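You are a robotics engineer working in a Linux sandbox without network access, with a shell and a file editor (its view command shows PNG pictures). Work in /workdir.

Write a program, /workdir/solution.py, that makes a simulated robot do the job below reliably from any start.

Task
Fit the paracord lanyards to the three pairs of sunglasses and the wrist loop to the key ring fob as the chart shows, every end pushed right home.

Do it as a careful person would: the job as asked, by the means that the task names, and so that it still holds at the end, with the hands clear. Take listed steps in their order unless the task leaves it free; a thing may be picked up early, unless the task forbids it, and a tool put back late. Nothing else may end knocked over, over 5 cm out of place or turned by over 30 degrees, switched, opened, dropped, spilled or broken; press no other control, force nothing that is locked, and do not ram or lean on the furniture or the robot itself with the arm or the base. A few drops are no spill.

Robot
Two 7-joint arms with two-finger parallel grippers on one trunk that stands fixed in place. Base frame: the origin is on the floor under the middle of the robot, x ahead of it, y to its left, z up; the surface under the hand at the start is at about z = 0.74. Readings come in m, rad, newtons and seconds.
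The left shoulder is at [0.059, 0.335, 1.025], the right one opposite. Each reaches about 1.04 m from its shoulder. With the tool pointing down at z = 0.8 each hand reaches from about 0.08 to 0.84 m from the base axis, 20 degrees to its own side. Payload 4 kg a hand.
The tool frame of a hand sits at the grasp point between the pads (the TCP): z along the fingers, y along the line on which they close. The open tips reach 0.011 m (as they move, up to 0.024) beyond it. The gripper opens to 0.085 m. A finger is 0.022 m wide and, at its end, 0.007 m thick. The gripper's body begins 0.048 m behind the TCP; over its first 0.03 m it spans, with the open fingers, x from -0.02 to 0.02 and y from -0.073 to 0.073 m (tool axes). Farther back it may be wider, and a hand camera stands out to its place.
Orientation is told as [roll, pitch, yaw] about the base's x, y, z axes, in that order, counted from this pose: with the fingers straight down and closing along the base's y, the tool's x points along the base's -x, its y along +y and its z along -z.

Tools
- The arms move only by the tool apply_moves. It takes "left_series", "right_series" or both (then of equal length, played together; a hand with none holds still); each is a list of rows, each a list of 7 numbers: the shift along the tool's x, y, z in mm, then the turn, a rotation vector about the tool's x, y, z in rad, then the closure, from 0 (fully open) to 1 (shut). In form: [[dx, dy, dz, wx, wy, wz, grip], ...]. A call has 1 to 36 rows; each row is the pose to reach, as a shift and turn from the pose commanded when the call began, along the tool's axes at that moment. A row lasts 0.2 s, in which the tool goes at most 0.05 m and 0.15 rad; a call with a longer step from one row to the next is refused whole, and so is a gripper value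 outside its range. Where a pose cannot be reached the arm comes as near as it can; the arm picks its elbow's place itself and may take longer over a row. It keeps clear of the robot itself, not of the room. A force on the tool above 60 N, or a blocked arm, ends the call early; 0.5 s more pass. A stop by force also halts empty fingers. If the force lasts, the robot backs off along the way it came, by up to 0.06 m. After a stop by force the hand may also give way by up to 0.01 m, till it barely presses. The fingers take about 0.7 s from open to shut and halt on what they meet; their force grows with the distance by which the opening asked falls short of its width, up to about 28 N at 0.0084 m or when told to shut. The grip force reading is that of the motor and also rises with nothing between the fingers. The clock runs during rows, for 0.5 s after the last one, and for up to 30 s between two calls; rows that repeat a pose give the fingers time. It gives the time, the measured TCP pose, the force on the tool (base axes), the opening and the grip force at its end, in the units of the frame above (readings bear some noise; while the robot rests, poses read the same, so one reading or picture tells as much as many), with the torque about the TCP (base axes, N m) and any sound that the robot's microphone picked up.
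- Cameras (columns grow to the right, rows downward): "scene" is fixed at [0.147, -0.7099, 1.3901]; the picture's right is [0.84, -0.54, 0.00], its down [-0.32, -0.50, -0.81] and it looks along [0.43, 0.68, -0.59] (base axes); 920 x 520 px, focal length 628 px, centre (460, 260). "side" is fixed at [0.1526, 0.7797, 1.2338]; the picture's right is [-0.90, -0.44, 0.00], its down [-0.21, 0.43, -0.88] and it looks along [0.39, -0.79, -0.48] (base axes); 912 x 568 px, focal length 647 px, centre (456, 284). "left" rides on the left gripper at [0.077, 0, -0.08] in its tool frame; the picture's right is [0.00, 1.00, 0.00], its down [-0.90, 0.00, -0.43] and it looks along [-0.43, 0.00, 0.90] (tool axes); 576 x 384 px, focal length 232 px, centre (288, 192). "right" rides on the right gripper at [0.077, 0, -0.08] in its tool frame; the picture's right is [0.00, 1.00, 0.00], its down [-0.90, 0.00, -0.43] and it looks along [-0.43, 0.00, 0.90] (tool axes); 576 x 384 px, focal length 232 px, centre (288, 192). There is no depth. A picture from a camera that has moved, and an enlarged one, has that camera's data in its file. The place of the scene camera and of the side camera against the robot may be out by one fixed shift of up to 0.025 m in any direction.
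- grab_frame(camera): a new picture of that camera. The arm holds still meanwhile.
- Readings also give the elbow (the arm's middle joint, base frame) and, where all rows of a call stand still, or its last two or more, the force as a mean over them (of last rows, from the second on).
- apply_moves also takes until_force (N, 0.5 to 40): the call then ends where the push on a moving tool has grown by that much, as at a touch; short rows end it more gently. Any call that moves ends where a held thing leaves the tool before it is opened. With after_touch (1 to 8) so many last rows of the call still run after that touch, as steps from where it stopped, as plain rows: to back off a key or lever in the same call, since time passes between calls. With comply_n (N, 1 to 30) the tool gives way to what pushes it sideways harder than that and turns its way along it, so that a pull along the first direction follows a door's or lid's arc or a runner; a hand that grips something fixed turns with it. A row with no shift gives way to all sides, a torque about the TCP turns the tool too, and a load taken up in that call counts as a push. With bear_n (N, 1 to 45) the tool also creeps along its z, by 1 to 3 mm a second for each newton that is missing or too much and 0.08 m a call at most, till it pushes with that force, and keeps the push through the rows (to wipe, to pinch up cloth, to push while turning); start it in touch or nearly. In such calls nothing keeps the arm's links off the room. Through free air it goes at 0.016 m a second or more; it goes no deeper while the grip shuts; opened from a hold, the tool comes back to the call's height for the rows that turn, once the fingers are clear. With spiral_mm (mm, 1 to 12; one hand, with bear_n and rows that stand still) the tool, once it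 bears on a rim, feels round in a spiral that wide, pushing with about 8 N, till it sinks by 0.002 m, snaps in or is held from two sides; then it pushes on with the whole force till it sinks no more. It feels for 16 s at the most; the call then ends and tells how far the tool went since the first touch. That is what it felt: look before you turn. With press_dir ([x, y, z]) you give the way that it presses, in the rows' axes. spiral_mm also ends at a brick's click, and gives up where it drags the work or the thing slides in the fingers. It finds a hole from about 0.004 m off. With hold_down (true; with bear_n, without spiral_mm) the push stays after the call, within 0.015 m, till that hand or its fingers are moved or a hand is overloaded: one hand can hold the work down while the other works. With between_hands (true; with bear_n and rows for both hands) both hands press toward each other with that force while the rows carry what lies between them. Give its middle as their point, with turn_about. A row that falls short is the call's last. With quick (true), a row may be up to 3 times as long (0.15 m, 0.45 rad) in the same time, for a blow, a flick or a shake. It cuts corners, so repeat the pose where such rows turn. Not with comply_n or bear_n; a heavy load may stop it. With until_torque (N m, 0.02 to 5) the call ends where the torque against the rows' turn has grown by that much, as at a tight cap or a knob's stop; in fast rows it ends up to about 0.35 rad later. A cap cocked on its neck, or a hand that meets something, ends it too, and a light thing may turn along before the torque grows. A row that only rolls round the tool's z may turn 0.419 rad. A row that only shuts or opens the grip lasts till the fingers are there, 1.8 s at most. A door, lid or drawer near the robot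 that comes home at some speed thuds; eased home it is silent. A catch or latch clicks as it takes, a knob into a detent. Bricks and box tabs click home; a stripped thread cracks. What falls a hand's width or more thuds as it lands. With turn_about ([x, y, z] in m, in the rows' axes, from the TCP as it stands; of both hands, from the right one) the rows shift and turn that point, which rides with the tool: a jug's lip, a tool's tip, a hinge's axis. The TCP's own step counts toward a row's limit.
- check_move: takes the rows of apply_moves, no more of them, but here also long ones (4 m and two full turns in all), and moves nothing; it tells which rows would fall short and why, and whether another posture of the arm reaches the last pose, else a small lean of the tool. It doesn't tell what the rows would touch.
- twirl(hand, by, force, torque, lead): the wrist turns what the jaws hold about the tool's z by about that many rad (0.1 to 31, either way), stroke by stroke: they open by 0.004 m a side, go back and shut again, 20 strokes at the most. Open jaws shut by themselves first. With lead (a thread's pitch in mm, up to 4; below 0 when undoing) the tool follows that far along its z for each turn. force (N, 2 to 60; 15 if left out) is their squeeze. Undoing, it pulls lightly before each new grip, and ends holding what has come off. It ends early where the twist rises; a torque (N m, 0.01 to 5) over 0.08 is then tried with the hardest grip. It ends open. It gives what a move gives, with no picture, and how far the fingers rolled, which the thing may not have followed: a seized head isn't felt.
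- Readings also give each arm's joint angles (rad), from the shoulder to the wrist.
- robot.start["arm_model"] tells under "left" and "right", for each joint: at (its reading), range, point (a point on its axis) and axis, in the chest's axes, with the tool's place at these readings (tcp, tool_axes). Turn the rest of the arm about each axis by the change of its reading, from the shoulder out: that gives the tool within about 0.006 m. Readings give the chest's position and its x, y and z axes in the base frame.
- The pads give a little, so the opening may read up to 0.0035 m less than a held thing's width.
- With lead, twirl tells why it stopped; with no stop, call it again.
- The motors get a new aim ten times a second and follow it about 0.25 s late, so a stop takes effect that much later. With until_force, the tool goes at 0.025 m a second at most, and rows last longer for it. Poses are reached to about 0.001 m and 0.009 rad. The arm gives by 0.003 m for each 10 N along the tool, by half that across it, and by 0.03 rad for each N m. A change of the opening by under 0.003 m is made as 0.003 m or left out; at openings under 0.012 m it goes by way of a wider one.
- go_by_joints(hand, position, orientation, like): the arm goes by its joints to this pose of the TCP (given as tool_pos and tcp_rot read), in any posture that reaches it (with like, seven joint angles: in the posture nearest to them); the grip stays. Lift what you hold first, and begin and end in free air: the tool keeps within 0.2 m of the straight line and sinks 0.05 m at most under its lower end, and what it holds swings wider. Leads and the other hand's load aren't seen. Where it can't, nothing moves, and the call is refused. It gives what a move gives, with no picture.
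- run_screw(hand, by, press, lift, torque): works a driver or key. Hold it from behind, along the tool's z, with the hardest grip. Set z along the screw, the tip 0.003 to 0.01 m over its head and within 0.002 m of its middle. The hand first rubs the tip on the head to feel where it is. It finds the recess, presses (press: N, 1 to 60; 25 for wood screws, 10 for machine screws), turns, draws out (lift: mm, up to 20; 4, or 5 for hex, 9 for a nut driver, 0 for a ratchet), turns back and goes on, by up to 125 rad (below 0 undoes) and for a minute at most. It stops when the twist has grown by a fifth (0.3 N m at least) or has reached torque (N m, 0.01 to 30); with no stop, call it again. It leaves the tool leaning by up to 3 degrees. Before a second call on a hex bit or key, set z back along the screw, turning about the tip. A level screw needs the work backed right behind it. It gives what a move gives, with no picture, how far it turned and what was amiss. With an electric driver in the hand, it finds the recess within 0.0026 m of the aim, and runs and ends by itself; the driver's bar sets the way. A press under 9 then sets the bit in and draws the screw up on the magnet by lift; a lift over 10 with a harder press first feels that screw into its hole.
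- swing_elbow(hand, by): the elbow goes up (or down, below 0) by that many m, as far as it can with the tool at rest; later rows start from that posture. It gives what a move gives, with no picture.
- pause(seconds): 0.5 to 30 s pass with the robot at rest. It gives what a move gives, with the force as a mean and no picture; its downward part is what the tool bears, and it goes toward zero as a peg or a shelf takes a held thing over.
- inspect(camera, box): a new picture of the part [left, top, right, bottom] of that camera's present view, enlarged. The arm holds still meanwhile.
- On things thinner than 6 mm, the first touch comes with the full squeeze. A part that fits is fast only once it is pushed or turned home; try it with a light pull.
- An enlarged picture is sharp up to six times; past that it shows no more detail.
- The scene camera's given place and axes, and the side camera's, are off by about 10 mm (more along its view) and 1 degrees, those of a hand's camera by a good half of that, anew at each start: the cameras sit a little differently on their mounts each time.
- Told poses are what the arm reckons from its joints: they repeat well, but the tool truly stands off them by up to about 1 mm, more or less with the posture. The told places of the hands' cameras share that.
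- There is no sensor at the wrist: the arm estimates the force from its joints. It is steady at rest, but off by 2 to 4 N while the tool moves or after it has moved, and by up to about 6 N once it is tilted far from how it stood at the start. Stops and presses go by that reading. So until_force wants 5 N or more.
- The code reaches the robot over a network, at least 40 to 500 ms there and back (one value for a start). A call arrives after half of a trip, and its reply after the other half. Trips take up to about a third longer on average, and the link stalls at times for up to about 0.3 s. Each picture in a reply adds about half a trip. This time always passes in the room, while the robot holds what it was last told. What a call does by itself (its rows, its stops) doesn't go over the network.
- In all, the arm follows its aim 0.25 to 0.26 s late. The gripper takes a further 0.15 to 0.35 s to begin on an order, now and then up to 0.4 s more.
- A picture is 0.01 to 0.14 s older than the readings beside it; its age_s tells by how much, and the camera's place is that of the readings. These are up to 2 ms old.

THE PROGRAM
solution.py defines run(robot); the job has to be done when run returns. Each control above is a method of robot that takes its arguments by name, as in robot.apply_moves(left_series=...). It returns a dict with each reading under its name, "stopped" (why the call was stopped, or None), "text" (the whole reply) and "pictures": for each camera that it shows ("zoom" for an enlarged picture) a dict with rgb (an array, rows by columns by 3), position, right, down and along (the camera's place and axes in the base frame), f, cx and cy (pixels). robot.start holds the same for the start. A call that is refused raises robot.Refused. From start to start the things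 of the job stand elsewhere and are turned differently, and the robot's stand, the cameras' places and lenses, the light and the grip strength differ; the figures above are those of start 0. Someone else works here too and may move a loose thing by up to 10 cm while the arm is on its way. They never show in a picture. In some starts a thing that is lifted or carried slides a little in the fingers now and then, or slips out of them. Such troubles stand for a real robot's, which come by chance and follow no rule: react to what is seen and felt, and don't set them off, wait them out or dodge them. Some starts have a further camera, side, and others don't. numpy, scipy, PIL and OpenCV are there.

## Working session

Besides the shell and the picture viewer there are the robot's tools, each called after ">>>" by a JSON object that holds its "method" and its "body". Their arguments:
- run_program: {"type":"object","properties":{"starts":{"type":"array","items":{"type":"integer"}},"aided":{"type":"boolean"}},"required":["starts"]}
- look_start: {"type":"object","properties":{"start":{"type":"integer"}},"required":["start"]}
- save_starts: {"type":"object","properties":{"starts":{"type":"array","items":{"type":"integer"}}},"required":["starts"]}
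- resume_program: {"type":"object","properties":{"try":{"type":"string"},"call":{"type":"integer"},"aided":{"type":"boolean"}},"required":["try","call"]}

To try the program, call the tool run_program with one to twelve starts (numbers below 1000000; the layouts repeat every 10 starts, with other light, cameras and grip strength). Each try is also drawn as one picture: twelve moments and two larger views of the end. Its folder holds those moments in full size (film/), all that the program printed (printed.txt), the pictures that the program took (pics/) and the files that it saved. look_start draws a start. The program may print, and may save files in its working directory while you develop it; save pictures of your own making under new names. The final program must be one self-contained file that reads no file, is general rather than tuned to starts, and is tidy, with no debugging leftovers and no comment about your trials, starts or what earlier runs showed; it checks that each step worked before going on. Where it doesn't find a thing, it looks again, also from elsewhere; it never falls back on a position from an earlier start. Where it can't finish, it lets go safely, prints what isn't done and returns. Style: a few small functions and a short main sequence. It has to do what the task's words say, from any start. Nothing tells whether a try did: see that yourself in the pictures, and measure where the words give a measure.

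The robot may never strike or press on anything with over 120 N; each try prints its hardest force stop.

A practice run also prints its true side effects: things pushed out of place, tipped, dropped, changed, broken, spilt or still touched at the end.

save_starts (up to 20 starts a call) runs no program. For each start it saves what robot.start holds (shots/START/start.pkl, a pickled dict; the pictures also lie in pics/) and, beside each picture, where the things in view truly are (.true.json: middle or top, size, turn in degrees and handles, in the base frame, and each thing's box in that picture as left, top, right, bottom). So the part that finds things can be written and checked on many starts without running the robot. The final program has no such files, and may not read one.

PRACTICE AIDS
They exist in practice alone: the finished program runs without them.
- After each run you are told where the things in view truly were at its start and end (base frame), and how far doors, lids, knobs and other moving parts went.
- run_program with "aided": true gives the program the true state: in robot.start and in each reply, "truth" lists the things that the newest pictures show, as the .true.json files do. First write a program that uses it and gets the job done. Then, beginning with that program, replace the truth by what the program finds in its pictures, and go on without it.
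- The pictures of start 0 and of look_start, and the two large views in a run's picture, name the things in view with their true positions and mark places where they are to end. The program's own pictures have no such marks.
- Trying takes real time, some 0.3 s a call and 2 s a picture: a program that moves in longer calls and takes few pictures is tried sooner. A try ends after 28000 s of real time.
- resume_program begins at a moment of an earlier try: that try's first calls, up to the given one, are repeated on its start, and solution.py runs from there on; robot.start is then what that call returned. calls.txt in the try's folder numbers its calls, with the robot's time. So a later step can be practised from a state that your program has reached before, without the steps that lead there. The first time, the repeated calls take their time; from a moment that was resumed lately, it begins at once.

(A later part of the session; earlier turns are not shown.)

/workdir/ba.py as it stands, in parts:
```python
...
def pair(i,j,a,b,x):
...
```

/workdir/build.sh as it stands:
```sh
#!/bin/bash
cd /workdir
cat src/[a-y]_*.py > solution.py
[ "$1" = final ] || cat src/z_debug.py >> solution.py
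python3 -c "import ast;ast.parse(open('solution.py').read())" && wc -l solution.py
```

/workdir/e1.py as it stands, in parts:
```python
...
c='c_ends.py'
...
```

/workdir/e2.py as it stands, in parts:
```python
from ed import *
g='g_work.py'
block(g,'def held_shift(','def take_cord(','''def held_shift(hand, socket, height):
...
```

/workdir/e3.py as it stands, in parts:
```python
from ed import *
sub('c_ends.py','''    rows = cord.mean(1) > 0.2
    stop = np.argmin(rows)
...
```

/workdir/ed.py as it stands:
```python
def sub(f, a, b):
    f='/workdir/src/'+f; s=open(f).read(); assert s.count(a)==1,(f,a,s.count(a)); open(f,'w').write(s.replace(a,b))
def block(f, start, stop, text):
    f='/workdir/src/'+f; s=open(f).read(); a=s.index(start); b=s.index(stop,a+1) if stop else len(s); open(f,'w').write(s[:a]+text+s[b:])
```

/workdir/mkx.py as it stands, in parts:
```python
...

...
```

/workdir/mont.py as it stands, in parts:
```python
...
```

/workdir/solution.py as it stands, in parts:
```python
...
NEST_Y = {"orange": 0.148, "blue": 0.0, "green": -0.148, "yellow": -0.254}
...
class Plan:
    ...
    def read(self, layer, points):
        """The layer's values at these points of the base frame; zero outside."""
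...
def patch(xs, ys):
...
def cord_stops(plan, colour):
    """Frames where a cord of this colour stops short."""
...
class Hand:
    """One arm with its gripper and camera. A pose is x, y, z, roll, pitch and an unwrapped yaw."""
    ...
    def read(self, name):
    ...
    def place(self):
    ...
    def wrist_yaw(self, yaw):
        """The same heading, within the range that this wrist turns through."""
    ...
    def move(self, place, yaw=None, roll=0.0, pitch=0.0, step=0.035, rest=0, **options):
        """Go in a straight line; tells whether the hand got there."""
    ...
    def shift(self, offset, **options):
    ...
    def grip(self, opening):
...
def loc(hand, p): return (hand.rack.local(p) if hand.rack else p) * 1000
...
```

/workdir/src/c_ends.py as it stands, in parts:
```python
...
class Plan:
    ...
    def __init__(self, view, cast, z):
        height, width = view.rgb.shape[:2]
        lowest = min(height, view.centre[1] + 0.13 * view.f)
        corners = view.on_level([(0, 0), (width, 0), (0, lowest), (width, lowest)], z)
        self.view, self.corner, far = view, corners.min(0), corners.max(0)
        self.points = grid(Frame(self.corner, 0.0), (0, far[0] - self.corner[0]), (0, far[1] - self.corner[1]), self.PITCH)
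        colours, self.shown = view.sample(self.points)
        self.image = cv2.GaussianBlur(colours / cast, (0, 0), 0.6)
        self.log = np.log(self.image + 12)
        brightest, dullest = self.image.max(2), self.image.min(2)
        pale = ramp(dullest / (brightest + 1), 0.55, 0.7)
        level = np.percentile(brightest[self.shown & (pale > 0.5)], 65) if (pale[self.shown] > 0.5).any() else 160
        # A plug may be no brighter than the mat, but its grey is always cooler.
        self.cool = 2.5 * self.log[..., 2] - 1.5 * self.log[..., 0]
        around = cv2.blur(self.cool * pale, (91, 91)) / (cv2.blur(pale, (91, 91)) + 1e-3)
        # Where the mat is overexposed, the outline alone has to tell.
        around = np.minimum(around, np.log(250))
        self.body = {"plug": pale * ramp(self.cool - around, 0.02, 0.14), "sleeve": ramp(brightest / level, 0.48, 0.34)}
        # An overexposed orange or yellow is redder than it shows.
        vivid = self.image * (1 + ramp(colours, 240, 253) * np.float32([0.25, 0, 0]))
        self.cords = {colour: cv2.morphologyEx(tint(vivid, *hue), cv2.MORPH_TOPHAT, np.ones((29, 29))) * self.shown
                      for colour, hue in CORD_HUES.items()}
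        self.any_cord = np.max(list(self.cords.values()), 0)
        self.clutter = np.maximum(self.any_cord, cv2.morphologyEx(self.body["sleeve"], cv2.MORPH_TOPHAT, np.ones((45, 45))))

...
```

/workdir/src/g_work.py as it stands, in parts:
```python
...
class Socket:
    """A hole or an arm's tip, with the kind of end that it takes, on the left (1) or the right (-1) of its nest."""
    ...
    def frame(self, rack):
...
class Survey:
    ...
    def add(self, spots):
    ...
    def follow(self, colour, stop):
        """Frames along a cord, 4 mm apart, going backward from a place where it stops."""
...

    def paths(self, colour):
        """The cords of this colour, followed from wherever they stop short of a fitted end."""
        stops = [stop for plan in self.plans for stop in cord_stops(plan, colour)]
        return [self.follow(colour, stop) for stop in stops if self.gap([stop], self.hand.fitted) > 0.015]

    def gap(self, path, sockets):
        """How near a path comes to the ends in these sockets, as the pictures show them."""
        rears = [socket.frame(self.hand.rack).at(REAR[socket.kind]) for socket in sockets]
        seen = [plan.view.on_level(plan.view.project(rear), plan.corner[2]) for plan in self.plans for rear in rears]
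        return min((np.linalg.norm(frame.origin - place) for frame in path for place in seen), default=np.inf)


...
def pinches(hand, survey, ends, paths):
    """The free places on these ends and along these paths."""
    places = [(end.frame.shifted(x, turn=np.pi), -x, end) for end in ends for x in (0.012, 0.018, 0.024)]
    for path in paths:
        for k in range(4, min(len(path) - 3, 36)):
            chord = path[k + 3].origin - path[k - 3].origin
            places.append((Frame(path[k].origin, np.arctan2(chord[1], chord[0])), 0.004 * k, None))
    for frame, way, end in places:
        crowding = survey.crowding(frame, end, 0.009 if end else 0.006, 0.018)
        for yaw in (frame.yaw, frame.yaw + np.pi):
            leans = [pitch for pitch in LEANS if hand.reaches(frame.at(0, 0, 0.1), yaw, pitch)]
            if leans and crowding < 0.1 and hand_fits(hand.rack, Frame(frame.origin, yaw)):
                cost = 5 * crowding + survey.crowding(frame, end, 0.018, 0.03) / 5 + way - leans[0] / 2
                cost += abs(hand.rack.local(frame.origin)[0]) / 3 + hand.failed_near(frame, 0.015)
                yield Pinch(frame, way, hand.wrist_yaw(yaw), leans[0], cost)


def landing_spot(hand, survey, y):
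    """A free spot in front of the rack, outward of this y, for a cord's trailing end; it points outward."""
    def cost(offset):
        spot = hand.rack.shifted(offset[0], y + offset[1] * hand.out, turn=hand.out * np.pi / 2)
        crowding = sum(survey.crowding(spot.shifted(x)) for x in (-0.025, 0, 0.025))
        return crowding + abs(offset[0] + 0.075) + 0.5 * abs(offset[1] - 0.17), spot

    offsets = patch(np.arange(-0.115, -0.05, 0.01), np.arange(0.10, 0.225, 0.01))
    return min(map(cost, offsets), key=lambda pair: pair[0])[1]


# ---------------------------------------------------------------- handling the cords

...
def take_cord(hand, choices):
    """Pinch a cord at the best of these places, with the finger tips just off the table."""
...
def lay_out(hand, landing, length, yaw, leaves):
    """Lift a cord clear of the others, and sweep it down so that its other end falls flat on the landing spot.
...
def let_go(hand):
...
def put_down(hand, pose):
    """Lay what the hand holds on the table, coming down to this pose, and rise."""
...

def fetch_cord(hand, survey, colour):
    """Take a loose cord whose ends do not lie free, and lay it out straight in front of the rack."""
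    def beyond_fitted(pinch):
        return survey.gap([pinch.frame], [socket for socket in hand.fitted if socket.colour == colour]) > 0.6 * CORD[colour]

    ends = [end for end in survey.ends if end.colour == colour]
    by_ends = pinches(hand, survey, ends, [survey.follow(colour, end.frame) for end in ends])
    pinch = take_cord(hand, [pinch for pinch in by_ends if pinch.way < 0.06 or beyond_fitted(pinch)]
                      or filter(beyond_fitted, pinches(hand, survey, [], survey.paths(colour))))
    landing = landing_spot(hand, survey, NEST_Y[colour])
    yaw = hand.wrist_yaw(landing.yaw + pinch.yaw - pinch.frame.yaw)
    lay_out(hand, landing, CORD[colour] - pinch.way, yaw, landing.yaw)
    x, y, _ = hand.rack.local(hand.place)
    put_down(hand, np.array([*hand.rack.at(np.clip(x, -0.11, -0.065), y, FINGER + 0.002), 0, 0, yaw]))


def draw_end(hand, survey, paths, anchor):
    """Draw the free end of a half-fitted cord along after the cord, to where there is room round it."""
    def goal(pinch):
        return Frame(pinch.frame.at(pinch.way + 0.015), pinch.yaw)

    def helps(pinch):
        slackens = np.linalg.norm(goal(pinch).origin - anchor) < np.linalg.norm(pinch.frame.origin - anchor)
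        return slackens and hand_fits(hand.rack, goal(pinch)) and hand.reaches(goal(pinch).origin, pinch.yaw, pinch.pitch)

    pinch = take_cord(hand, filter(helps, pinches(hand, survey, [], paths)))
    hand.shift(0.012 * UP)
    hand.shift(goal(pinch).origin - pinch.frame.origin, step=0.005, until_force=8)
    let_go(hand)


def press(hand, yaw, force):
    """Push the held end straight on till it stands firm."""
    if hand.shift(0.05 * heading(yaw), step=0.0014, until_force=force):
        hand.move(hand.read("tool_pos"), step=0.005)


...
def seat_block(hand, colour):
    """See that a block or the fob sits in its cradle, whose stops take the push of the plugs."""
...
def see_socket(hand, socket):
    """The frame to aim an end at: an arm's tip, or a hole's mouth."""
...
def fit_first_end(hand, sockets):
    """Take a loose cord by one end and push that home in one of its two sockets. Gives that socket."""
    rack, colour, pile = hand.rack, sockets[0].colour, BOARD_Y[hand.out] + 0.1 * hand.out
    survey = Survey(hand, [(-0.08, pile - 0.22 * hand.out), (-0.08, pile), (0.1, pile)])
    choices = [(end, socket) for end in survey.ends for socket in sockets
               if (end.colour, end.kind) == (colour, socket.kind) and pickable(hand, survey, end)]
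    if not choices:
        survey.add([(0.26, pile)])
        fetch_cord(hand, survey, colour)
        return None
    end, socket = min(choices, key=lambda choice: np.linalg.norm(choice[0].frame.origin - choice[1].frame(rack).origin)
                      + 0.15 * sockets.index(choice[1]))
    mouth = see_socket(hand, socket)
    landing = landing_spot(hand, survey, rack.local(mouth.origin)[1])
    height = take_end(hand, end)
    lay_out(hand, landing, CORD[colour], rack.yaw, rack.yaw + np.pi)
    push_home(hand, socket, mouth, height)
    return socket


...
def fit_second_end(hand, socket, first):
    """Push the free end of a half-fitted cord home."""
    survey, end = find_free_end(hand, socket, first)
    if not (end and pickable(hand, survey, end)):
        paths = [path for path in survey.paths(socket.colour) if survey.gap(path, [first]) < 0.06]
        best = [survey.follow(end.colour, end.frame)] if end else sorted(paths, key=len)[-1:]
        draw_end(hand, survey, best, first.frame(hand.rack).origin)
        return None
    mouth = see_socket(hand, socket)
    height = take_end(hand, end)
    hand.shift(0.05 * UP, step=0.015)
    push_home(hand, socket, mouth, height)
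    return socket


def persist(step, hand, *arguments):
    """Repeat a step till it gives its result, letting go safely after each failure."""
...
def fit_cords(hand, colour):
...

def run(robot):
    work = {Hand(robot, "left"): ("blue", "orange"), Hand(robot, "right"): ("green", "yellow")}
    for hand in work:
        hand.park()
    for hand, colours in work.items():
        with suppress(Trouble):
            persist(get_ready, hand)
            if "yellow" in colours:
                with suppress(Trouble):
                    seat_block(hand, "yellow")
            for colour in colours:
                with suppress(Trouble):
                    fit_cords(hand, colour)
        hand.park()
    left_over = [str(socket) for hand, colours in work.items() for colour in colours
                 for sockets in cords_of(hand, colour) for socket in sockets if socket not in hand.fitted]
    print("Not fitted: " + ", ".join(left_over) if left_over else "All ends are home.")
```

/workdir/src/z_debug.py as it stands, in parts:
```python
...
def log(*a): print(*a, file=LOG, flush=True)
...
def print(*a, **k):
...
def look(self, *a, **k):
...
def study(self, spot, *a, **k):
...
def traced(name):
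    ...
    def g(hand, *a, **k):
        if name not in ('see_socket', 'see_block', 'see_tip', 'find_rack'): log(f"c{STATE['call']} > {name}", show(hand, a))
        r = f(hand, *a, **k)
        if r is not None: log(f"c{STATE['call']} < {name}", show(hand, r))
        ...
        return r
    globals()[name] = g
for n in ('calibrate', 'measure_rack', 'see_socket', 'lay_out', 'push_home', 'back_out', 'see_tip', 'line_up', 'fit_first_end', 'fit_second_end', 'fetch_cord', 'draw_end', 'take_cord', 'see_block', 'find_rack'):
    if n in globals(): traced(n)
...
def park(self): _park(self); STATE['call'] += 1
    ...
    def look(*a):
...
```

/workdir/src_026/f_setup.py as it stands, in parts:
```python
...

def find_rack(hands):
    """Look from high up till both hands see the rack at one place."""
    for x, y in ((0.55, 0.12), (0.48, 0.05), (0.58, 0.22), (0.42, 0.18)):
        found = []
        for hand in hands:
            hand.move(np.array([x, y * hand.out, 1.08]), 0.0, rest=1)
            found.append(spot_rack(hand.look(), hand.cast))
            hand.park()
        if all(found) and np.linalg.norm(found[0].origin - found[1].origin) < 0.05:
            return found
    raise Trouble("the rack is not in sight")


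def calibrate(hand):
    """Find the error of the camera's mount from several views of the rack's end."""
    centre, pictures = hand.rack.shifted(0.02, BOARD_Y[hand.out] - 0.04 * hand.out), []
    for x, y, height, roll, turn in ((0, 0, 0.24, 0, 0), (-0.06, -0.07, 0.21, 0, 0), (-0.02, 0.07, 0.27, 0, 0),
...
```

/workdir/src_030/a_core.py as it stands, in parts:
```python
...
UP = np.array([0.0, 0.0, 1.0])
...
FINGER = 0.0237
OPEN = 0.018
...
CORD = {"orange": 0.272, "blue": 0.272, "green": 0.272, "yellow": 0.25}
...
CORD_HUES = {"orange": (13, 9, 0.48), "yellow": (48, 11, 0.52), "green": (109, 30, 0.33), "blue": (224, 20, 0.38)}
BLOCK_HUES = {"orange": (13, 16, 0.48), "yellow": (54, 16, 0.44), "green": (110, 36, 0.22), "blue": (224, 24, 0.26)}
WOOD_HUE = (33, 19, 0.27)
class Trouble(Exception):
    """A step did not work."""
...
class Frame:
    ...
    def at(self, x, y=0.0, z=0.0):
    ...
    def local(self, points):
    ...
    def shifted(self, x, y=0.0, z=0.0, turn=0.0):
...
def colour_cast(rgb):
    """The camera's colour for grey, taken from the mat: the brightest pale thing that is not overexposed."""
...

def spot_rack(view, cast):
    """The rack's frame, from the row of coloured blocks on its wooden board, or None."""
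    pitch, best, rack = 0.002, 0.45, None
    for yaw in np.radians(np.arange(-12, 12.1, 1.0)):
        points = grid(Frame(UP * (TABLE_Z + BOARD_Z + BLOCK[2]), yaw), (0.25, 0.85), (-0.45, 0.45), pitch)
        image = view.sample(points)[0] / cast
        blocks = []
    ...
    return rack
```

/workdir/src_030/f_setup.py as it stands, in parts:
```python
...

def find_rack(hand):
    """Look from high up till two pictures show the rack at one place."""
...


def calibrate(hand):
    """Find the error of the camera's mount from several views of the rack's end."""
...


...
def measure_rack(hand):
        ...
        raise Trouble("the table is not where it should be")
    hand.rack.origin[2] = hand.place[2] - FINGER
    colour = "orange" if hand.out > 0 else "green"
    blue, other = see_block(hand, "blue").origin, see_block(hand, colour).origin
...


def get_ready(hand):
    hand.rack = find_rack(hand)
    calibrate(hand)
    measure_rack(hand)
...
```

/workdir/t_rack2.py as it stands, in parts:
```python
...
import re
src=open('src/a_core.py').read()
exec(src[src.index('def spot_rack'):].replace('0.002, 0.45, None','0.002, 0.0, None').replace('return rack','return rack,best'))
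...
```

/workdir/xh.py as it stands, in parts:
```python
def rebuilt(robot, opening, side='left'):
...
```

```bash
cd /workdir; cat > e4.py <<'EOF'
from ed import *
sub('a_core.py','BLOCK_HUES = {"orange": (13, 16, 0.48)','BLOCK_HUES = {"orange": (12, 13, 0.33)')
f='f_setup.py'
block(f,'def find_rack(','def calibrate(','''def find_rack(hands):
    """Look from high up, with either hand, till two pictures show the rack at one place."""
    found = []
    for hand in hands:
        for x, y in ((0.48, 0.05), (0.55, 0.12), (0.62, 0.05), (0.58, 0.22), (0.42, 0.18)):
            hand.move(np.array([x, y * hand.out, 1.08]), 0.0, rest=1)
            rack = spot_rack(hand.look())
            if rack and any(np.linalg.norm(rack.origin - other.origin) < 0.03 for other in found if other):
                hand.park()
                return rack
            found.append(rack)
        hand.park()
    raise Trouble("the rack is not in sight")


''')
sub(f,'''def get_ready(hand):
    hand.rack = find_rack(hand)
''','''def get_ready(hand, rack):
    hand.rack = rack
''')
sub(f,"    hand.rack.origin[2] = hand.place[2] - FINGER\n","    hand.rack = hand.rack.shifted(0, 0, hand.rack.local(hand.place)[2] - FINGER)\n")
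sub('d_targets.py' if 'def spot_rack' in open('/workdir/src/d_targets.py').read() else 'a_core.py','''def spot_rack(view, cast):
    """The rack's frame, from the row of coloured blocks on its wooden board, or None."""
    pitch, best, rack = 0.002, 0.45, None
''','''def spot_rack(view):
    """The rack's frame, from the row of coloured blocks on its wooden board, or None."""
    pitch, best, rack, cast = 0.002, 0.45, None, colour_cast(view.rgb)
''')
g='g_work.py'
block(g,'    def paths(self, colour):','    def gap(','''    def paths(self, colour):
        """The cords of this colour, followed from wherever they stop."""
        return [self.follow(colour, stop) for plan in self.plans for stop in cord_stops(plan, colour)]

''')
sub(g,"if leans and crowding < 0.1 and hand_fits","if leans and crowding < 0.3 and hand_fits")
block(g,'def landing_spot(','# ---------------------------------------------------------------- handling','''def landing_spot(hand, survey, y, farthest=0.22):
    """A free spot in front of the rack, outward of this y, for a cord's trailing end; it points outward."""
    def cost(offset):
        spot = hand.rack.shifted(offset[0], y + offset[1] * hand.out, turn=hand.out * np.pi / 2)
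        crowding = sum(survey.crowding(spot.shifted(x)) for x in (-0.025, 0, 0.025))
        return crowding + abs(offset[0] + 0.075) + 0.5 * abs(offset[1] - 0.17), spot

    offsets = patch(np.arange(-0.115, -0.06, 0.01), np.arange(farthest, min(farthest - 0.05, 0.095), -0.01))
    return min(map(cost, offsets), key=lambda pair: pair[0])[1]


''')
sub(g,'''                      or filter(beyond_fitted, pinches(hand, survey, [], survey.paths(colour))))
''','''                      or filter(beyond_fitted, pinches(hand, survey, [], loose)))
''')
sub(g,'''    by_ends = pinches(''','''    loose = [path for path in survey.paths(colour) if survey.gap(path[:1], hand.fitted) > 0.015]
    by_ends = pinches(''')
block(g,'def draw_end(','def press(','''def free_end(hand, survey, first, end):
    """Lift a half-fitted cord near its loose end, or as far along as it can be traced, and lay that on a free spot."""
    if end:
        path, length = survey.follow(end.colour, end.frame), CORD[end.colour]
    else:
        paths = [path[::way] for path in survey.paths(first.colour) for way in (1, -1)]
        path = max((path for path in paths if survey.gap(path[-3:], [first]) < 0.04), key=len, default=[])
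        length = 0.004 * len(path)
    pinch = take_cord(hand, [pinch for pinch in pinches(hand, survey, [end] if end else [], [path]) if pinch.way < length - 0.13])
    # The piece of cord between the fingers and the fitted end must stay slack.
    height, slack = 0.075 + 0.4 * pinch.way, length - pinch.way - 0.03
    farthest = np.sqrt(max(slack ** 2 - (height - 0.04) ** 2 - 0.06 ** 2, 0.0))
    landing = landing_spot(hand, survey, hand.rack.local(first.frame(hand.rack).origin)[1], min(farthest, 0.22))
    yaw = hand.wrist_yaw(landing.yaw + np.pi + pinch.yaw - pinch.frame.yaw)
    hand.shift((height - FINGER) * UP, step=0.005, until_force=8)
    hand.move(hand.rack.at(hand.rack.local(landing.origin)[0], hand.rack.local(hand.place)[1], height), step=0.005, until_force=8)
    hand.move(landing.at(0, 0, height), yaw, step=0.005, until_force=8)
    hand.move(landing.at(-pinch.way - 0.015, 0, FINGER + 0.004), step=0.005, until_force=8)
    let_go(hand)


''')
block(g,'''        paths = [path for path in survey.paths(socket.colour) if''','''        return None
    mouth = see_socket(hand, socket)
    height''','''        free_end(hand, survey, first, end)
''')
block(g,'def run(robot):',None,'''def do_side(hand, rack, colours):
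    persist(get_ready, hand, rack)
    if "yellow" in colours:
        with suppress(Trouble):
            seat_block(hand, "yellow")
    for colour in colours:
        with suppress(Trouble):
            fit_cords(hand, colour)


def run(robot):
    work = {Hand(robot, "left"): ("blue", "orange"), Hand(robot, "right"): ("green", "yellow")}
    for hand in work:
        hand.park()
    try:
        rack = find_rack(work)
    except Trouble as trouble:
        print(f"Nothing is fitted: {trouble}")
        return
    for hand, colours in work.items():
        with suppress(Trouble):
            do_side(hand, rack, colours)
        hand.park()
    left_over = [str(socket) for hand, colours in work.items() for colour in colours
                 for sockets in cords_of(hand, colour) for socket in sockets if socket not in hand.fitted]
    print("Not fitted: " + ", ".join(left_over) if left_over else "All ends are home.")
''')
z='z_debug.py'
sub(z,"'draw_end', 'take_cord', 'see_block', 'find_rack')","'free_end', 'take_cord', 'see_block', 'landing_spot')")
sub(z,"'see_tip', 'find_rack'): log","'see_tip', 'landing_spot', 'line_up'): log")
EOF
python3 e4.py; sed -i 's/draw_end/free_end/' summ.py; ./build.sh; cat > x.py <<'EOF'

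def run(robot):
    h = rebuilt(robot, OPEN); first = Socket('green', 'plug', 1); h.fitted = [first]
    h.rack = h.rack
    persist(fit_second_end, h, Socket('green', 'sleeve', 1), first)
    cv2.imwrite('end.jpg', h.study(h.rack.shifted(-0.03, -0.2), 0.3, zoom=1.6).view.rgb[..., ::-1])
EOF
python3 mkx.py 035_start104 320 right; cat xh.py x.py >> solution.py
```

```text
1184 solution.py
```

>>> {"method": "resume_program", "body": {"try": "035_start104", "call": 320}}

```text
start 104: the program ran to its end; ended at 723 s after 54 calls; force stops 0; side effects: none; picture: runs/036_start104/film.png
truly, at the start (base frame, m): orange lanyard cord middle [0.493, 0.44, 0.744]; orange cord sleeve middle [0.606, 0.458, 0.746], turned 156.0 degrees; orange cord plug middle [0.403, 0.444, 0.746], turned 163.0 degrees; orange lanyard cord middle [0.439, 0.433, 0.744]; orange cord plug middle [0.393, 0.414, 0.746], turned 3.0 degrees; orange cord sleeve middle [0.454, 0.326, 0.746], turned -145.0 degrees; blue lanyard cord middle [0.593, 0.395, 0.743]; blue cord sleeve middle [0.722, 0.448, 0.746], turned -74.0 degrees; blue cord plug middle [0.458, 0.352, 0.746], turned -65.0 degrees; blue lanyard cord middle [0.527, 0.294, 0.743]; blue cord plug middle [0.378, 0.292, 0.746], turned -90.0 degrees; blue cord sleeve middle [0.678, 0.293, 0.746], turned -90.0 degrees; green lanyard cord middle [0.45, -0.228, 0.743]; green cord sleeve middle [0.598, -0.257, 0.746], turned -101.0 degrees; green cord plug middle [0.304, -0.199, 0.746], turned -101.0 degrees; green lanyard cord middle [0.523, -0.299, 0.743]
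truly, at the end (base frame, m): orange lanyard cord middle [0.345, 0.246, 0.753]; orange cord sleeve middle [0.417, 0.268, 0.78], turned 89.0 degrees; orange cord plug middle [0.421, 0.224, 0.76], turned 89.0 degrees; orange lanyard cord middle [0.345, 0.171, 0.751]; orange cord plug middle [0.421, 0.199, 0.76], turned 90.0 degrees; orange cord sleeve middle [0.413, 0.157, 0.78], turned 85.0 degrees; blue lanyard cord middle [0.345, 0.101, 0.752]; blue cord sleeve middle [0.417, 0.12, 0.78], turned -88.0 degrees; blue cord plug middle [0.421, 0.075, 0.76], turned 91.0 degrees; blue lanyard cord middle [0.354, 0.038, 0.751]; blue cord plug middle [0.421, 0.05, 0.76], turned 91.0 degrees; blue cord sleeve middle [0.413, 0.009, 0.78], turned -110.0 degrees; green lanyard cord middle [0.354, -0.057, 0.753]; green cord sleeve middle [0.42, -0.024, 0.779], turned -94.0 degrees; green cord plug middle [0.421, -0.072, 0.76], turned 90.0 degrees; green lanyard cord middle [0.521, -0.295, 0.743]
```

```bash
cd /workdir; cut -c1-200 runs/036_start104/log.txt; python3 mont.py v/m.png 3 0.8 runs/036_start104/d*add.jpg runs/036_start104/end.jpg
```

```text
c0 > fit_second_end (left green sleeve, left green plug)
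survey [2] gp[  -5 -284]121/1.00c0.24X yp[-112 -320]159/1.00c0.00 gs[ -27 -215]-70/0.93c0.00X
c2 > free_end (survey, left green plug, gs[ -27 -215]-70/0.93)
c2 > take_cord (16 items)
   c5 t604 move r [ -50.9 -105.6   35.6] err [-0.7 -0.1  0.1] yaw-4.32 w18.0 F [ 2.  -0.7  0.7] 
   c6 t608 move r [ -50.8 -105.    24.1] err [-0.8 -0.7 -4.4] yaw-4.32 w18.0 F [-0.3 -0.9  2.5]  stopped in row 15 (right hand): FORCE
c8 < take_cord P(F[ -51.6 -105.6    6. ]113 s112 p0.0 c0.14)
c8 < landing_spot F[ -75.  -218.8    0. ]-90
   c9 t616 move r [ -51.5 -105.4  121.2] err [ 0.7  0.4 -0. ] yaw-4.32 w3.2 F [ 0.5 -0.3 -0.2] 
   c10 t618 move r [ -75.7 -105.   119.8] err [0.7 0.  0. ] yaw-4.32 w3.2 F [ 0.5 -0.9  0.6] 
   c11 t623 move r [ -75.6 -218.7  120.5] err [ 0.6 -0.  -0.7] yaw-4.71 w2.8 F [ 0.6 -0.5  0.6] 
   c12 t630 move r [-75.3 -92.1  27.4] err [0.3 0.4 0.3] yaw-4.71 w2.8 F [ 0.7 -1.7  2.1] 
c14 > fit_second_end (left green sleeve, left green plug)
survey [18] gp[  -5 -285]122/1.00c0.22X yp[-112 -320]159/1.00c0.00 gs[ -71 -166]-24/0.97c0.00
survey [18, 20] gp[  -5 -285]122/1.00c0.27X yp[-112 -320]159/1.00c0.00 gs[ -71 -166]-24/0.97c0.27X
c20 > free_end (survey, left green plug, gs[ -71 -166]-24/0.97)
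c20 > take_cord (42 items)
   c23 t658 move r [ -85.3 -157.5   36.3] err [ 0.9 -0.4 -0.6] yaw-3.86 w18.0 F [-0.5 -0.7  1.7] 
   c24 t661 move r [ -84.9 -157.2   24. ] err [ 0.5 -0.7 -4.3] yaw-3.86 w18.0 F [-0.8 -0.8  2. ]  stopped in row 15 (right hand): FORCE
c26 < take_cord P(F[ -84.4 -157.9    6. ]139 s16 p0.0 c0.04)
c26 < landing_spot F[ -75.  -279.4    0. ]-90
   c27 t667 move r [ -84.5 -157.5   82.9] err [-0.4  0.3 -0.2] yaw-3.86 w3.2 F [-0.2 -0.3  0.8] 
   c28 t668 move r [ -74.8 -157.8   81. ] err [-0.2  0.6  0.4] yaw-3.86 w3.2 F [0.5 0.4 0.6] 
   c29 t674 move r [ -74.6 -279.2   81.4] err [-0.4 -0.2  0. ] yaw-4.71 w3.2 F [ 0.6  0.  -0.2] 
   c30 t677 move r [ -75.  -248.8   27.6] err [-0.   0.4  0.1] yaw-4.71 w3.2 F [ 0.1 -0.9  1.6] 
c32 > fit_second_end (left green sleeve, left green plug)
survey [36] gp[  -5 -285]122/1.00c0.22X yp[-112 -320]159/1.00c0.00 gs[ -76 -265]-89/0.96c0.00
c38 < see_tip F[ -8.9 -91.5  40. ]-1
c38 < see_socket F[ -8.9 -91.5  40. ]-1
   c42 t701 move r [ -76.7 -279.1   25.3] err [0.  0.8 0.4] yaw-1.57 w18.0 F [ 1.  -0.5  1.6] 
c44 > push_home (left green sleeve, F[ -8.9 -91.5  40. ]-1, 19.4)
   held [-0.9  0.9] h19.4
   c47 t710 move r [-34.1 -91.7  58.8] err [ 0.1 -0.2  0.6] yaw-0.02 w12.0 F [ 1.5 -0.3  1.1] 
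c47 < line_up F[-34.  -91.9  59.4]-1
   c48 t717 move r [ -6.7 -87.3  58.4] err [22.7 -5.4  1. ] yaw-0.00 w12.0 F [-2.2 -0.9  1. ]  heard: snap stopped in row 31 (right hand): FORCE
c50 < fit_second_end left green sleeve
```

View /workdir/v/m.png

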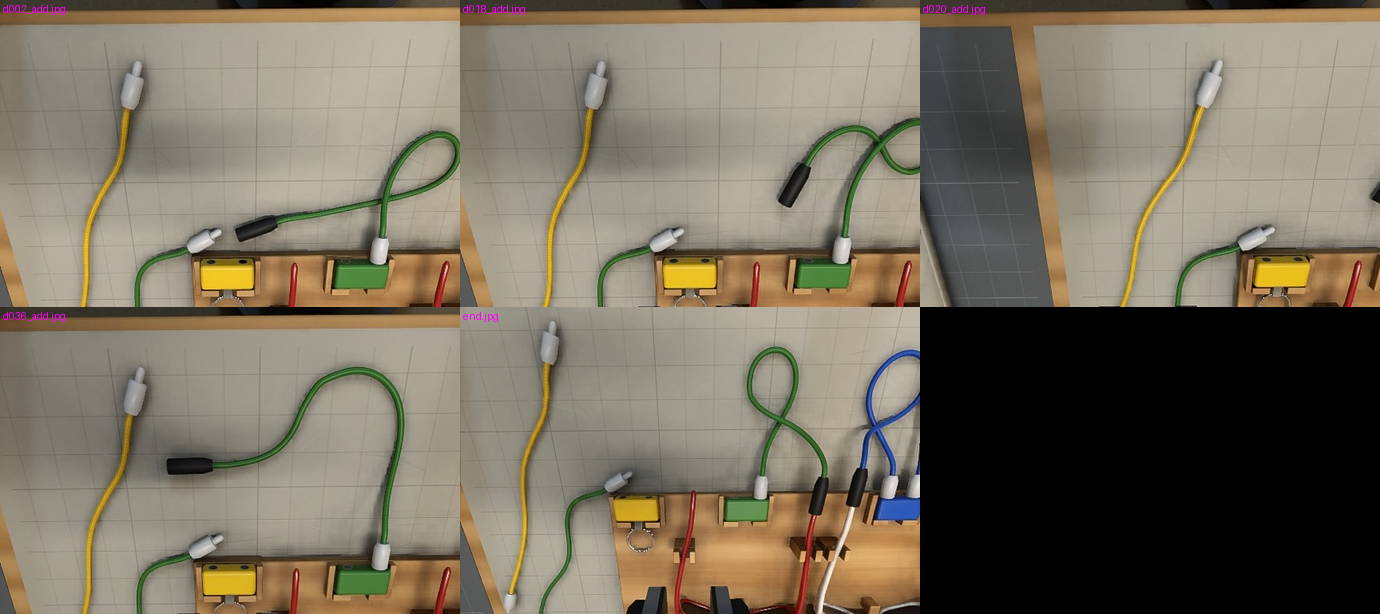

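```bash
cd /workdir; grep -l "left the tool\|slipped" runs/*/log.txt runs/*/printed.txt | head -20; grep -h "left the tool" runs/*/log.txt | cut -c1-220 | head; grep -B3 -A3 "not between" runs/035_start117/log.txt | cut -c1-200; grep -B4 -A9 "see_tip" runs/035_start132/log.txt | grep -B7 -A6 "aside\|10$" | cut -c1-170 | head -30;  grep -A14 "> line_up" runs/035_start117/log.txt | grep -v "^--" | grep -B5 -A8 "FORCE" | grep -B3 -A9 "move.*stopped" | grep -v snap | grep -c FORCE
```

```text
runs/021_start6/log.txt
   c295 t467 move r [  40.1 -252.8   64.8] err [-29.1  -1.2  -0.1] yaw-1.59 w0.0 F [ 1.3 -0.4 -0.1] NOT OK q=[ 0.2  0.9 -0.2  1.3  0.2  0.9  1.2] stopped in row 1 (right hand): the held thing left the tool
c343 < see_block F[   0.9 -148.    28. ]0
c343 < see_socket F[   0.9 -160.5   20.3]0
   c348 t593 move r [-116.2 -351.6   25. ] err [-0.2  0.   0.7] yaw-3.40 w18.0 F [-0.8 -1.5 -0.7] 
!! right hand: the end is not between the fingers
c349 > back_out ()
c355 > fit_first_end ((right green plug, right green sleeve))
survey [357, 359, 362] gp[ 174 -402]-162/1.00c0.23X yp[ -23 -422]93/1.00c0.00 yp[ 190 -370]45/0.99c0.00X gs[ 116 -433]16/0.97c0.00X
3
```

```bash
cd /workdir; cat > t_sl.py <<'EOF'
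import sys,glob,re,numpy as np
num=lambda s:np.array([float(x) for x in re.findall(r'-?\d+\.?\d*',s)])
np.set_printoptions(precision=1,suppress=True,floatmode='fixed',sign=' ')
n=ok=0; P=[]
for run in sorted(sum((glob.glob(f'runs/{p}*') for p in sys.argv[1:]),[])):
    T=open(run+'/log.txt').read()
    for seg in re.split(r'(?=c\d+ > push_home)',T)[1:]:
        seg=re.split(r'c\d+ (?:< fit_|> back_out)',seg)[0]; head=seg.split('\n')[0]
        if 'sleeve' in head:
            tries=re.findall(r'held \[(.*?)\] h([\d.]+)\n.*?\n.*?< line_up F\[(.*?)\](-?\d+)\n(.*)',seg); n+=1; ok+=len(tries)==1
            if len(tries)!=1:
                for held,h,st,yaw,mv in tries: print(run[5:],head.split()[0],'held',held,h,'start',num(st),yaw,'travel',num(re.search(r' [lr] \[(.*?)\]',mv)[1])-num(st),'snap' in mv)
        else:
            c0=int(head.split()[0][1:]); cs=re.findall(r'c(\d+) t\d+ .*snap',seg); P.append(int(cs[0])-c0 if cs else -1)
print('sleeves',n,'first try',ok,'plug calls to snap',dict(zip(*[a.tolist() for a in np.unique(P,return_counts=True)])))
EOF
python3 t_sl.py 035
```

```text
035_start117 c428 held -1.1 -0.4 20.4 start [ -37.1 -197.1   60.4] 0 travel [ 26.0   0.2   0.2] False
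035_start117 c428 held -0.5 -0.3 20.4 start [ -27.3 -212.2   61.6] 7 travel [20.3  2.4 -2.4] True
035_start132 c311 held  0.5 -0.8 19.1 start [-34.9 -91.1  59.1] -0 travel [14.1  1.6 -1.8] False
035_start132 c311 held  0.1 -0.2 19.1 start [-28.0 -81.9  60.3] -5 travel [20.3 -0.9 -1.8] True
sleeves 32 first try 30 plug calls to snap {6: 1, 7: 42}
```

```bash
cd /workdir; grep -c "not between\|no longer" runs/02[1-6]*/log.txt | grep -v ":0"; ls runs/035_start117/d3[3-6]*; python3 mont.py v/m.png 3 0.8 runs/035_start117/d33[4-9]_add.jpg runs/035_start117/d340_add.jpg runs/035_start117/d35[7-9]_add.jpg runs/035_start117/d362_add.jpg 2>&1 | tail -1
```

```text
runs/025_start4/log.txt:1
runs/026_start24/log.txt:3
runs/026_start35/log.txt:1
runs/035_start117/d331_add.jpg
runs/035_start117/d333_add.jpg
runs/035_start117/d336_add.jpg
runs/035_start117/d339_see_block.jpg
runs/035_start117/d341_see_block.jpg
runs/035_start117/d343_see_block.jpg
runs/035_start117/d346_take_end.jpg
runs/035_start117/d357_add.jpg
runs/035_start117/d359_add.jpg
runs/035_start117/d362_add.jpg
runs/035_start117/d365_add.jpg
FileNotFoundError: [Errno 2] No such file or directory: 'runs/035_start117/d340_add.jpg'
```

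```bash
cd /workdir; R=runs/035_start117; python3 mont.py v/m.png 3 0.8 $R/d333_add.jpg $R/d336_add.jpg $R/d346_take_end.jpg $R/d359_add.jpg $R/d362_add.jpg $R/d365_add.jpg; grep -h -B4 "not between\|no longer" runs/026_start24/log.txt runs/026_start35/log.txt runs/025_start4/log.txt | grep "^!!\|move" | cut -c1-150; sed -n 346,350p $R/calls.txt
```

```text
!! left hand: the orange plug is no longer where it lay
!! left hand: the orange plug is no longer where it lay
!! left hand: the orange plug is no longer where it lay
   c370 t593 move r [ 165.3 -376.6   37. ] err [-0.7  0.5 -1.8] yaw-0.39 w18.1 F [0.2 0.  3.4] 
   c371 t595 move r [ 165.8 -376.5   37.1] err [ -1.2   0.4 -17.9] yaw-0.39 w18.1 F [-0.4  0.   1.7]  stopped in row 8 (right hand): FORCE
!! right hand: the cord is not between the fingers
   c301 t463 move l [-147.6  204.6   65.5] err [ -2.5   0.3 -29.8] yaw0.35 w18.0 F [-0.4 -1.9  0.8] NOT OK q=[ 3.1 -0.4  2.8  2.5  0.4  0.3  2.2]
   c302 t467 move l [-145.2  203.9   51.4] err [-2.4  0.7 -1.9] yaw0.35 w18.0 F [ 0.8 -1.8  2.6] NOT OK q=[ 3.1 -0.4  2.8  2.5  0.6  0.2  2. ]
!! left hand: the cord is not between the fingers
346 589.0 s inspect
347 590.1 s apply_moves
348 592.8 s apply_moves
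349 594.0 s apply_moves
350 595.2 s apply_moves
```

View /workdir/v/m.png

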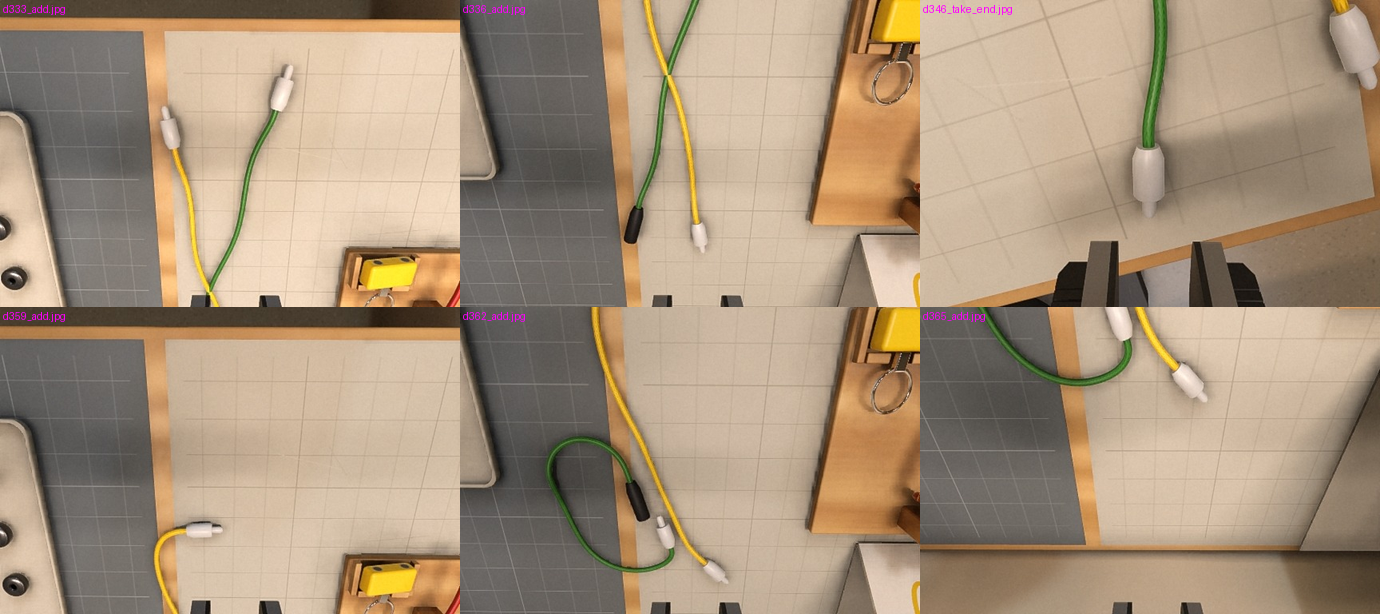

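```bash
cd /workdir; python3 - <<'EOF'
from ed import *
sub('c_ends.py','''        self.clutter = np.maximum(self.any_cord, cv2.morphologyEx(self.body["sleeve"], cv2.MORPH_TOPHAT, np.ones((45, 45))))''','''        sleeves = cv2.morphologyEx(self.body["sleeve"], cv2.MORPH_TOPHAT, np.ones((45, 45))) * self.shown
        self.clutter = np.maximum(self.any_cord, sleeves)''')
EOF
./build.sh; cat > x.py <<'EOF'

def run(robot):
    h = rebuilt(robot, OPEN); ims = []
    def snap():
        ims.append(h.look().rgb[60:340, 120:456]); log(h.reply['t'], loc(h, h.read('tool_pos')), h.read('force'), h.read('width'))
    snap()
    for k in range(4):
        h.shift(-0.0101 * UP, step=0.005, rest=1); snap()
    h.grip(0); snap()
    cv2.imwrite('m.jpg', np.vstack([np.hstack(ims[:3]), np.hstack(ims[3:])])[..., ::-1])
EOF
python3 mkx.py 035_start117 347 right; cat xh.py x.py >> solution.py
```

```text
1185 solution.py
```

>>> {"method": "resume_program", "body": {"try": "035_start117", "call": 347}}

```text
start 117: the program ran to its end; ended at 598 s after 12 calls; force stops 0; side effects: none; picture: runs/037_start117/film.png
truly, at the start (base frame, m): orange lanyard cord middle [0.682, 0.334, 0.743]; orange cord sleeve middle [0.833, 0.334, 0.746], turned -89.0 degrees; orange cord plug middle [0.533, 0.329, 0.746], turned -89.0 degrees; orange lanyard cord middle [0.717, 0.269, 0.743]; orange cord plug middle [0.568, 0.27, 0.746], turned -91.0 degrees; orange cord sleeve middle [0.867, 0.266, 0.746], turned -91.0 degrees; blue lanyard cord middle [0.668, 0.249, 0.743]; blue cord sleeve middle [0.818, 0.25, 0.746], turned -90.0 degrees; blue cord plug middle [0.519, 0.25, 0.746], turned -90.0 degrees; blue lanyard cord middle [0.682, 0.204, 0.743]; blue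 cord plug middle [0.533, 0.208, 0.746], turned -92.0 degrees; blue cord sleeve middle [0.833, 0.198, 0.746], turned -92.0 degrees; green lanyard cord middle [0.707, -0.33, 0.743]; green cord sleeve middle [0.858, -0.332, 0.746], turned -91.0 degrees; green cord plug middle [0.558, -0.327, 0.746], turned -91.0 degrees; green lanyard cord middle [0.641, -0.428, 0.743]
truly, at the end (base frame, m): orange lanyard cord middle [0.546, 0.143, 0.752]; orange cord sleeve middle [0.617, 0.169, 0.78], turned 30.0 degrees; orange cord plug middle [0.621, 0.123, 0.76], turned 92.0 degrees; orange lanyard cord middle [0.579, 0.052, 0.759]; orange cord plug middle [0.621, 0.098, 0.76], turned 91.0 degrees; orange cord sleeve middle [0.613, 0.057, 0.779], turned 176.0 degrees; blue lanyard cord middle [0.545, -0.001, 0.752]; blue cord sleeve middle [0.615, 0.019, 0.78], turned -67.0 degrees; blue cord plug middle [0.621, -0.024, 0.76], turned 91.0 degrees; blue lanyard cord middle [0.555, -0.064, 0.751]; blue cord plug middle [0.621, -0.049, 0.76], turned 90.0 degrees; blue cord sleeve middle [0.615, -0.093, 0.78], turned 88.0 degrees; green lanyard cord middle [0.554, -0.144, 0.751]; green cord sleeve middle [0.621, -0.123, 0.779], turned -142.0 degrees; green cord plug middle [0.621, -0.172, 0.76], turned 91.0 degrees; green lanyard cord middle [0.771, -0.455, 0.749]
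```

```bash
cd /workdir; cat runs/037_start117/log.txt
```

```text
590.1 [-116.2 -351.6   65.8] [-0.9  0.2 -1.2] 0.018
591.9 [-116.3 -351.9   55.5] [-1.6  0.2 -0.3] 0.018
593.5 [-116.3 -352.    45.6] [-0.3  0.1 -1. ] 0.018
595.1 [-116.9 -351.2   34.9] [-0.1  0.9 -0.5] 0.018
596.8 [-115.9 -351.2   25.2] [-0.8 -0.7 -1.9] 0.018
598.2 [-115.8 -351.2   25.3] [-0.9 -0.5 -2. ] 0.0
```

View /workdir/runs/037_start117/m.jpg

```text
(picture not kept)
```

```bash
cd /workdir; cat > e5.py <<'EOF'
from ed import *
g='g_work.py'
block(g,'def fetch_cord(','def free_end(','''def loose_pinches(hand, survey, colour):
    """The free places on the cords of this colour that are not yet fitted; best of all near an end."""
    def beyond_fitted(pinch):
        return survey.gap([pinch.frame], [socket for socket in hand.fitted if socket.colour == colour]) > 0.6 * CORD[colour]

    ends = [end for end in survey.ends if end.colour == colour]
    by_ends = pinches(hand, survey, ends, [survey.follow(colour, end.frame) for end in ends])
    loose = [path for path in survey.paths(colour) if survey.gap(path[:1], hand.fitted) > 0.015]
    return ([pinch for pinch in by_ends if pinch.way < 0.06 or beyond_fitted(pinch)]
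            or list(filter(beyond_fitted, pinches(hand, survey, [], loose))))


def fetch_cord(hand, survey, colour, pile):
    """Find a loose cord whose ends do not lie free, and lay it out straight in front of the rack."""
    for x, inward in ((0.26, 0), (0.08, 0.22), (-0.08, 0.44)):
        survey.add([(x, pile - inward * hand.out)])
        choices = loose_pinches(hand, survey, colour)
        if choices:
            break
    pinch = take_cord(hand, choices)
    landing = landing_spot(hand, survey, NEST_Y[colour])
    yaw = hand.wrist_yaw(landing.yaw + pinch.yaw - pinch.frame.yaw)
    lay_out(hand, landing, CORD[colour] - pinch.way, yaw, landing.yaw)
    x, y, _ = hand.rack.local(hand.place)
    put_down(hand, np.array([*hand.rack.at(np.clip(x, -0.11, -0.065), y, FINGER + 0.002), 0, 0, yaw]))


''')
sub(g,'''        survey.add([(0.26, pile)])
        fetch_cord(hand, survey, colour)
''','''        fetch_cord(hand, survey, colour, pile)
''')
EOF
python3 e5.py; ./build.sh; cat > slip.py <<'EOF'

# test only: drop what is held, now and then
import random
_play2 = Hand.play
RNG = {}
def play(self, poses, **o):
    r = RNG.setdefault('r', random.Random(int(self.first_pose[:3].sum() * 1e5) + 1))
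    carrying = self.rack and self.opening == 0 and self.read('width') > 0.0015 and len(poses) > 2 and self.rack.local(poses[len(poses) // 2][:3])[2] > 0.064
    if carrying and r.random() < (0.035 if RNG.get('n', 0) < 7 else 0) * (3 if sys._getframe(2).f_code.co_name == 'line_up' else 1):
        RNG['n'] = RNG.get('n', 0) + 1
        _play2(self, poses[:r.randint(1, len(poses) - 1)])
        log('!! DROP at', loc(self, self.place), sys._getframe(2).f_code.co_name)
        self.opening = OPEN; _play2(self, [self.pose]); self.opening = 0; _play2(self, [self.pose])
        raise Trouble('the thing slipped out of the fingers')
    return _play2(self, poses, **o)
Hand.play = play
EOF
cat slip.py >> solution.py
```

```text
1194 solution.py
```

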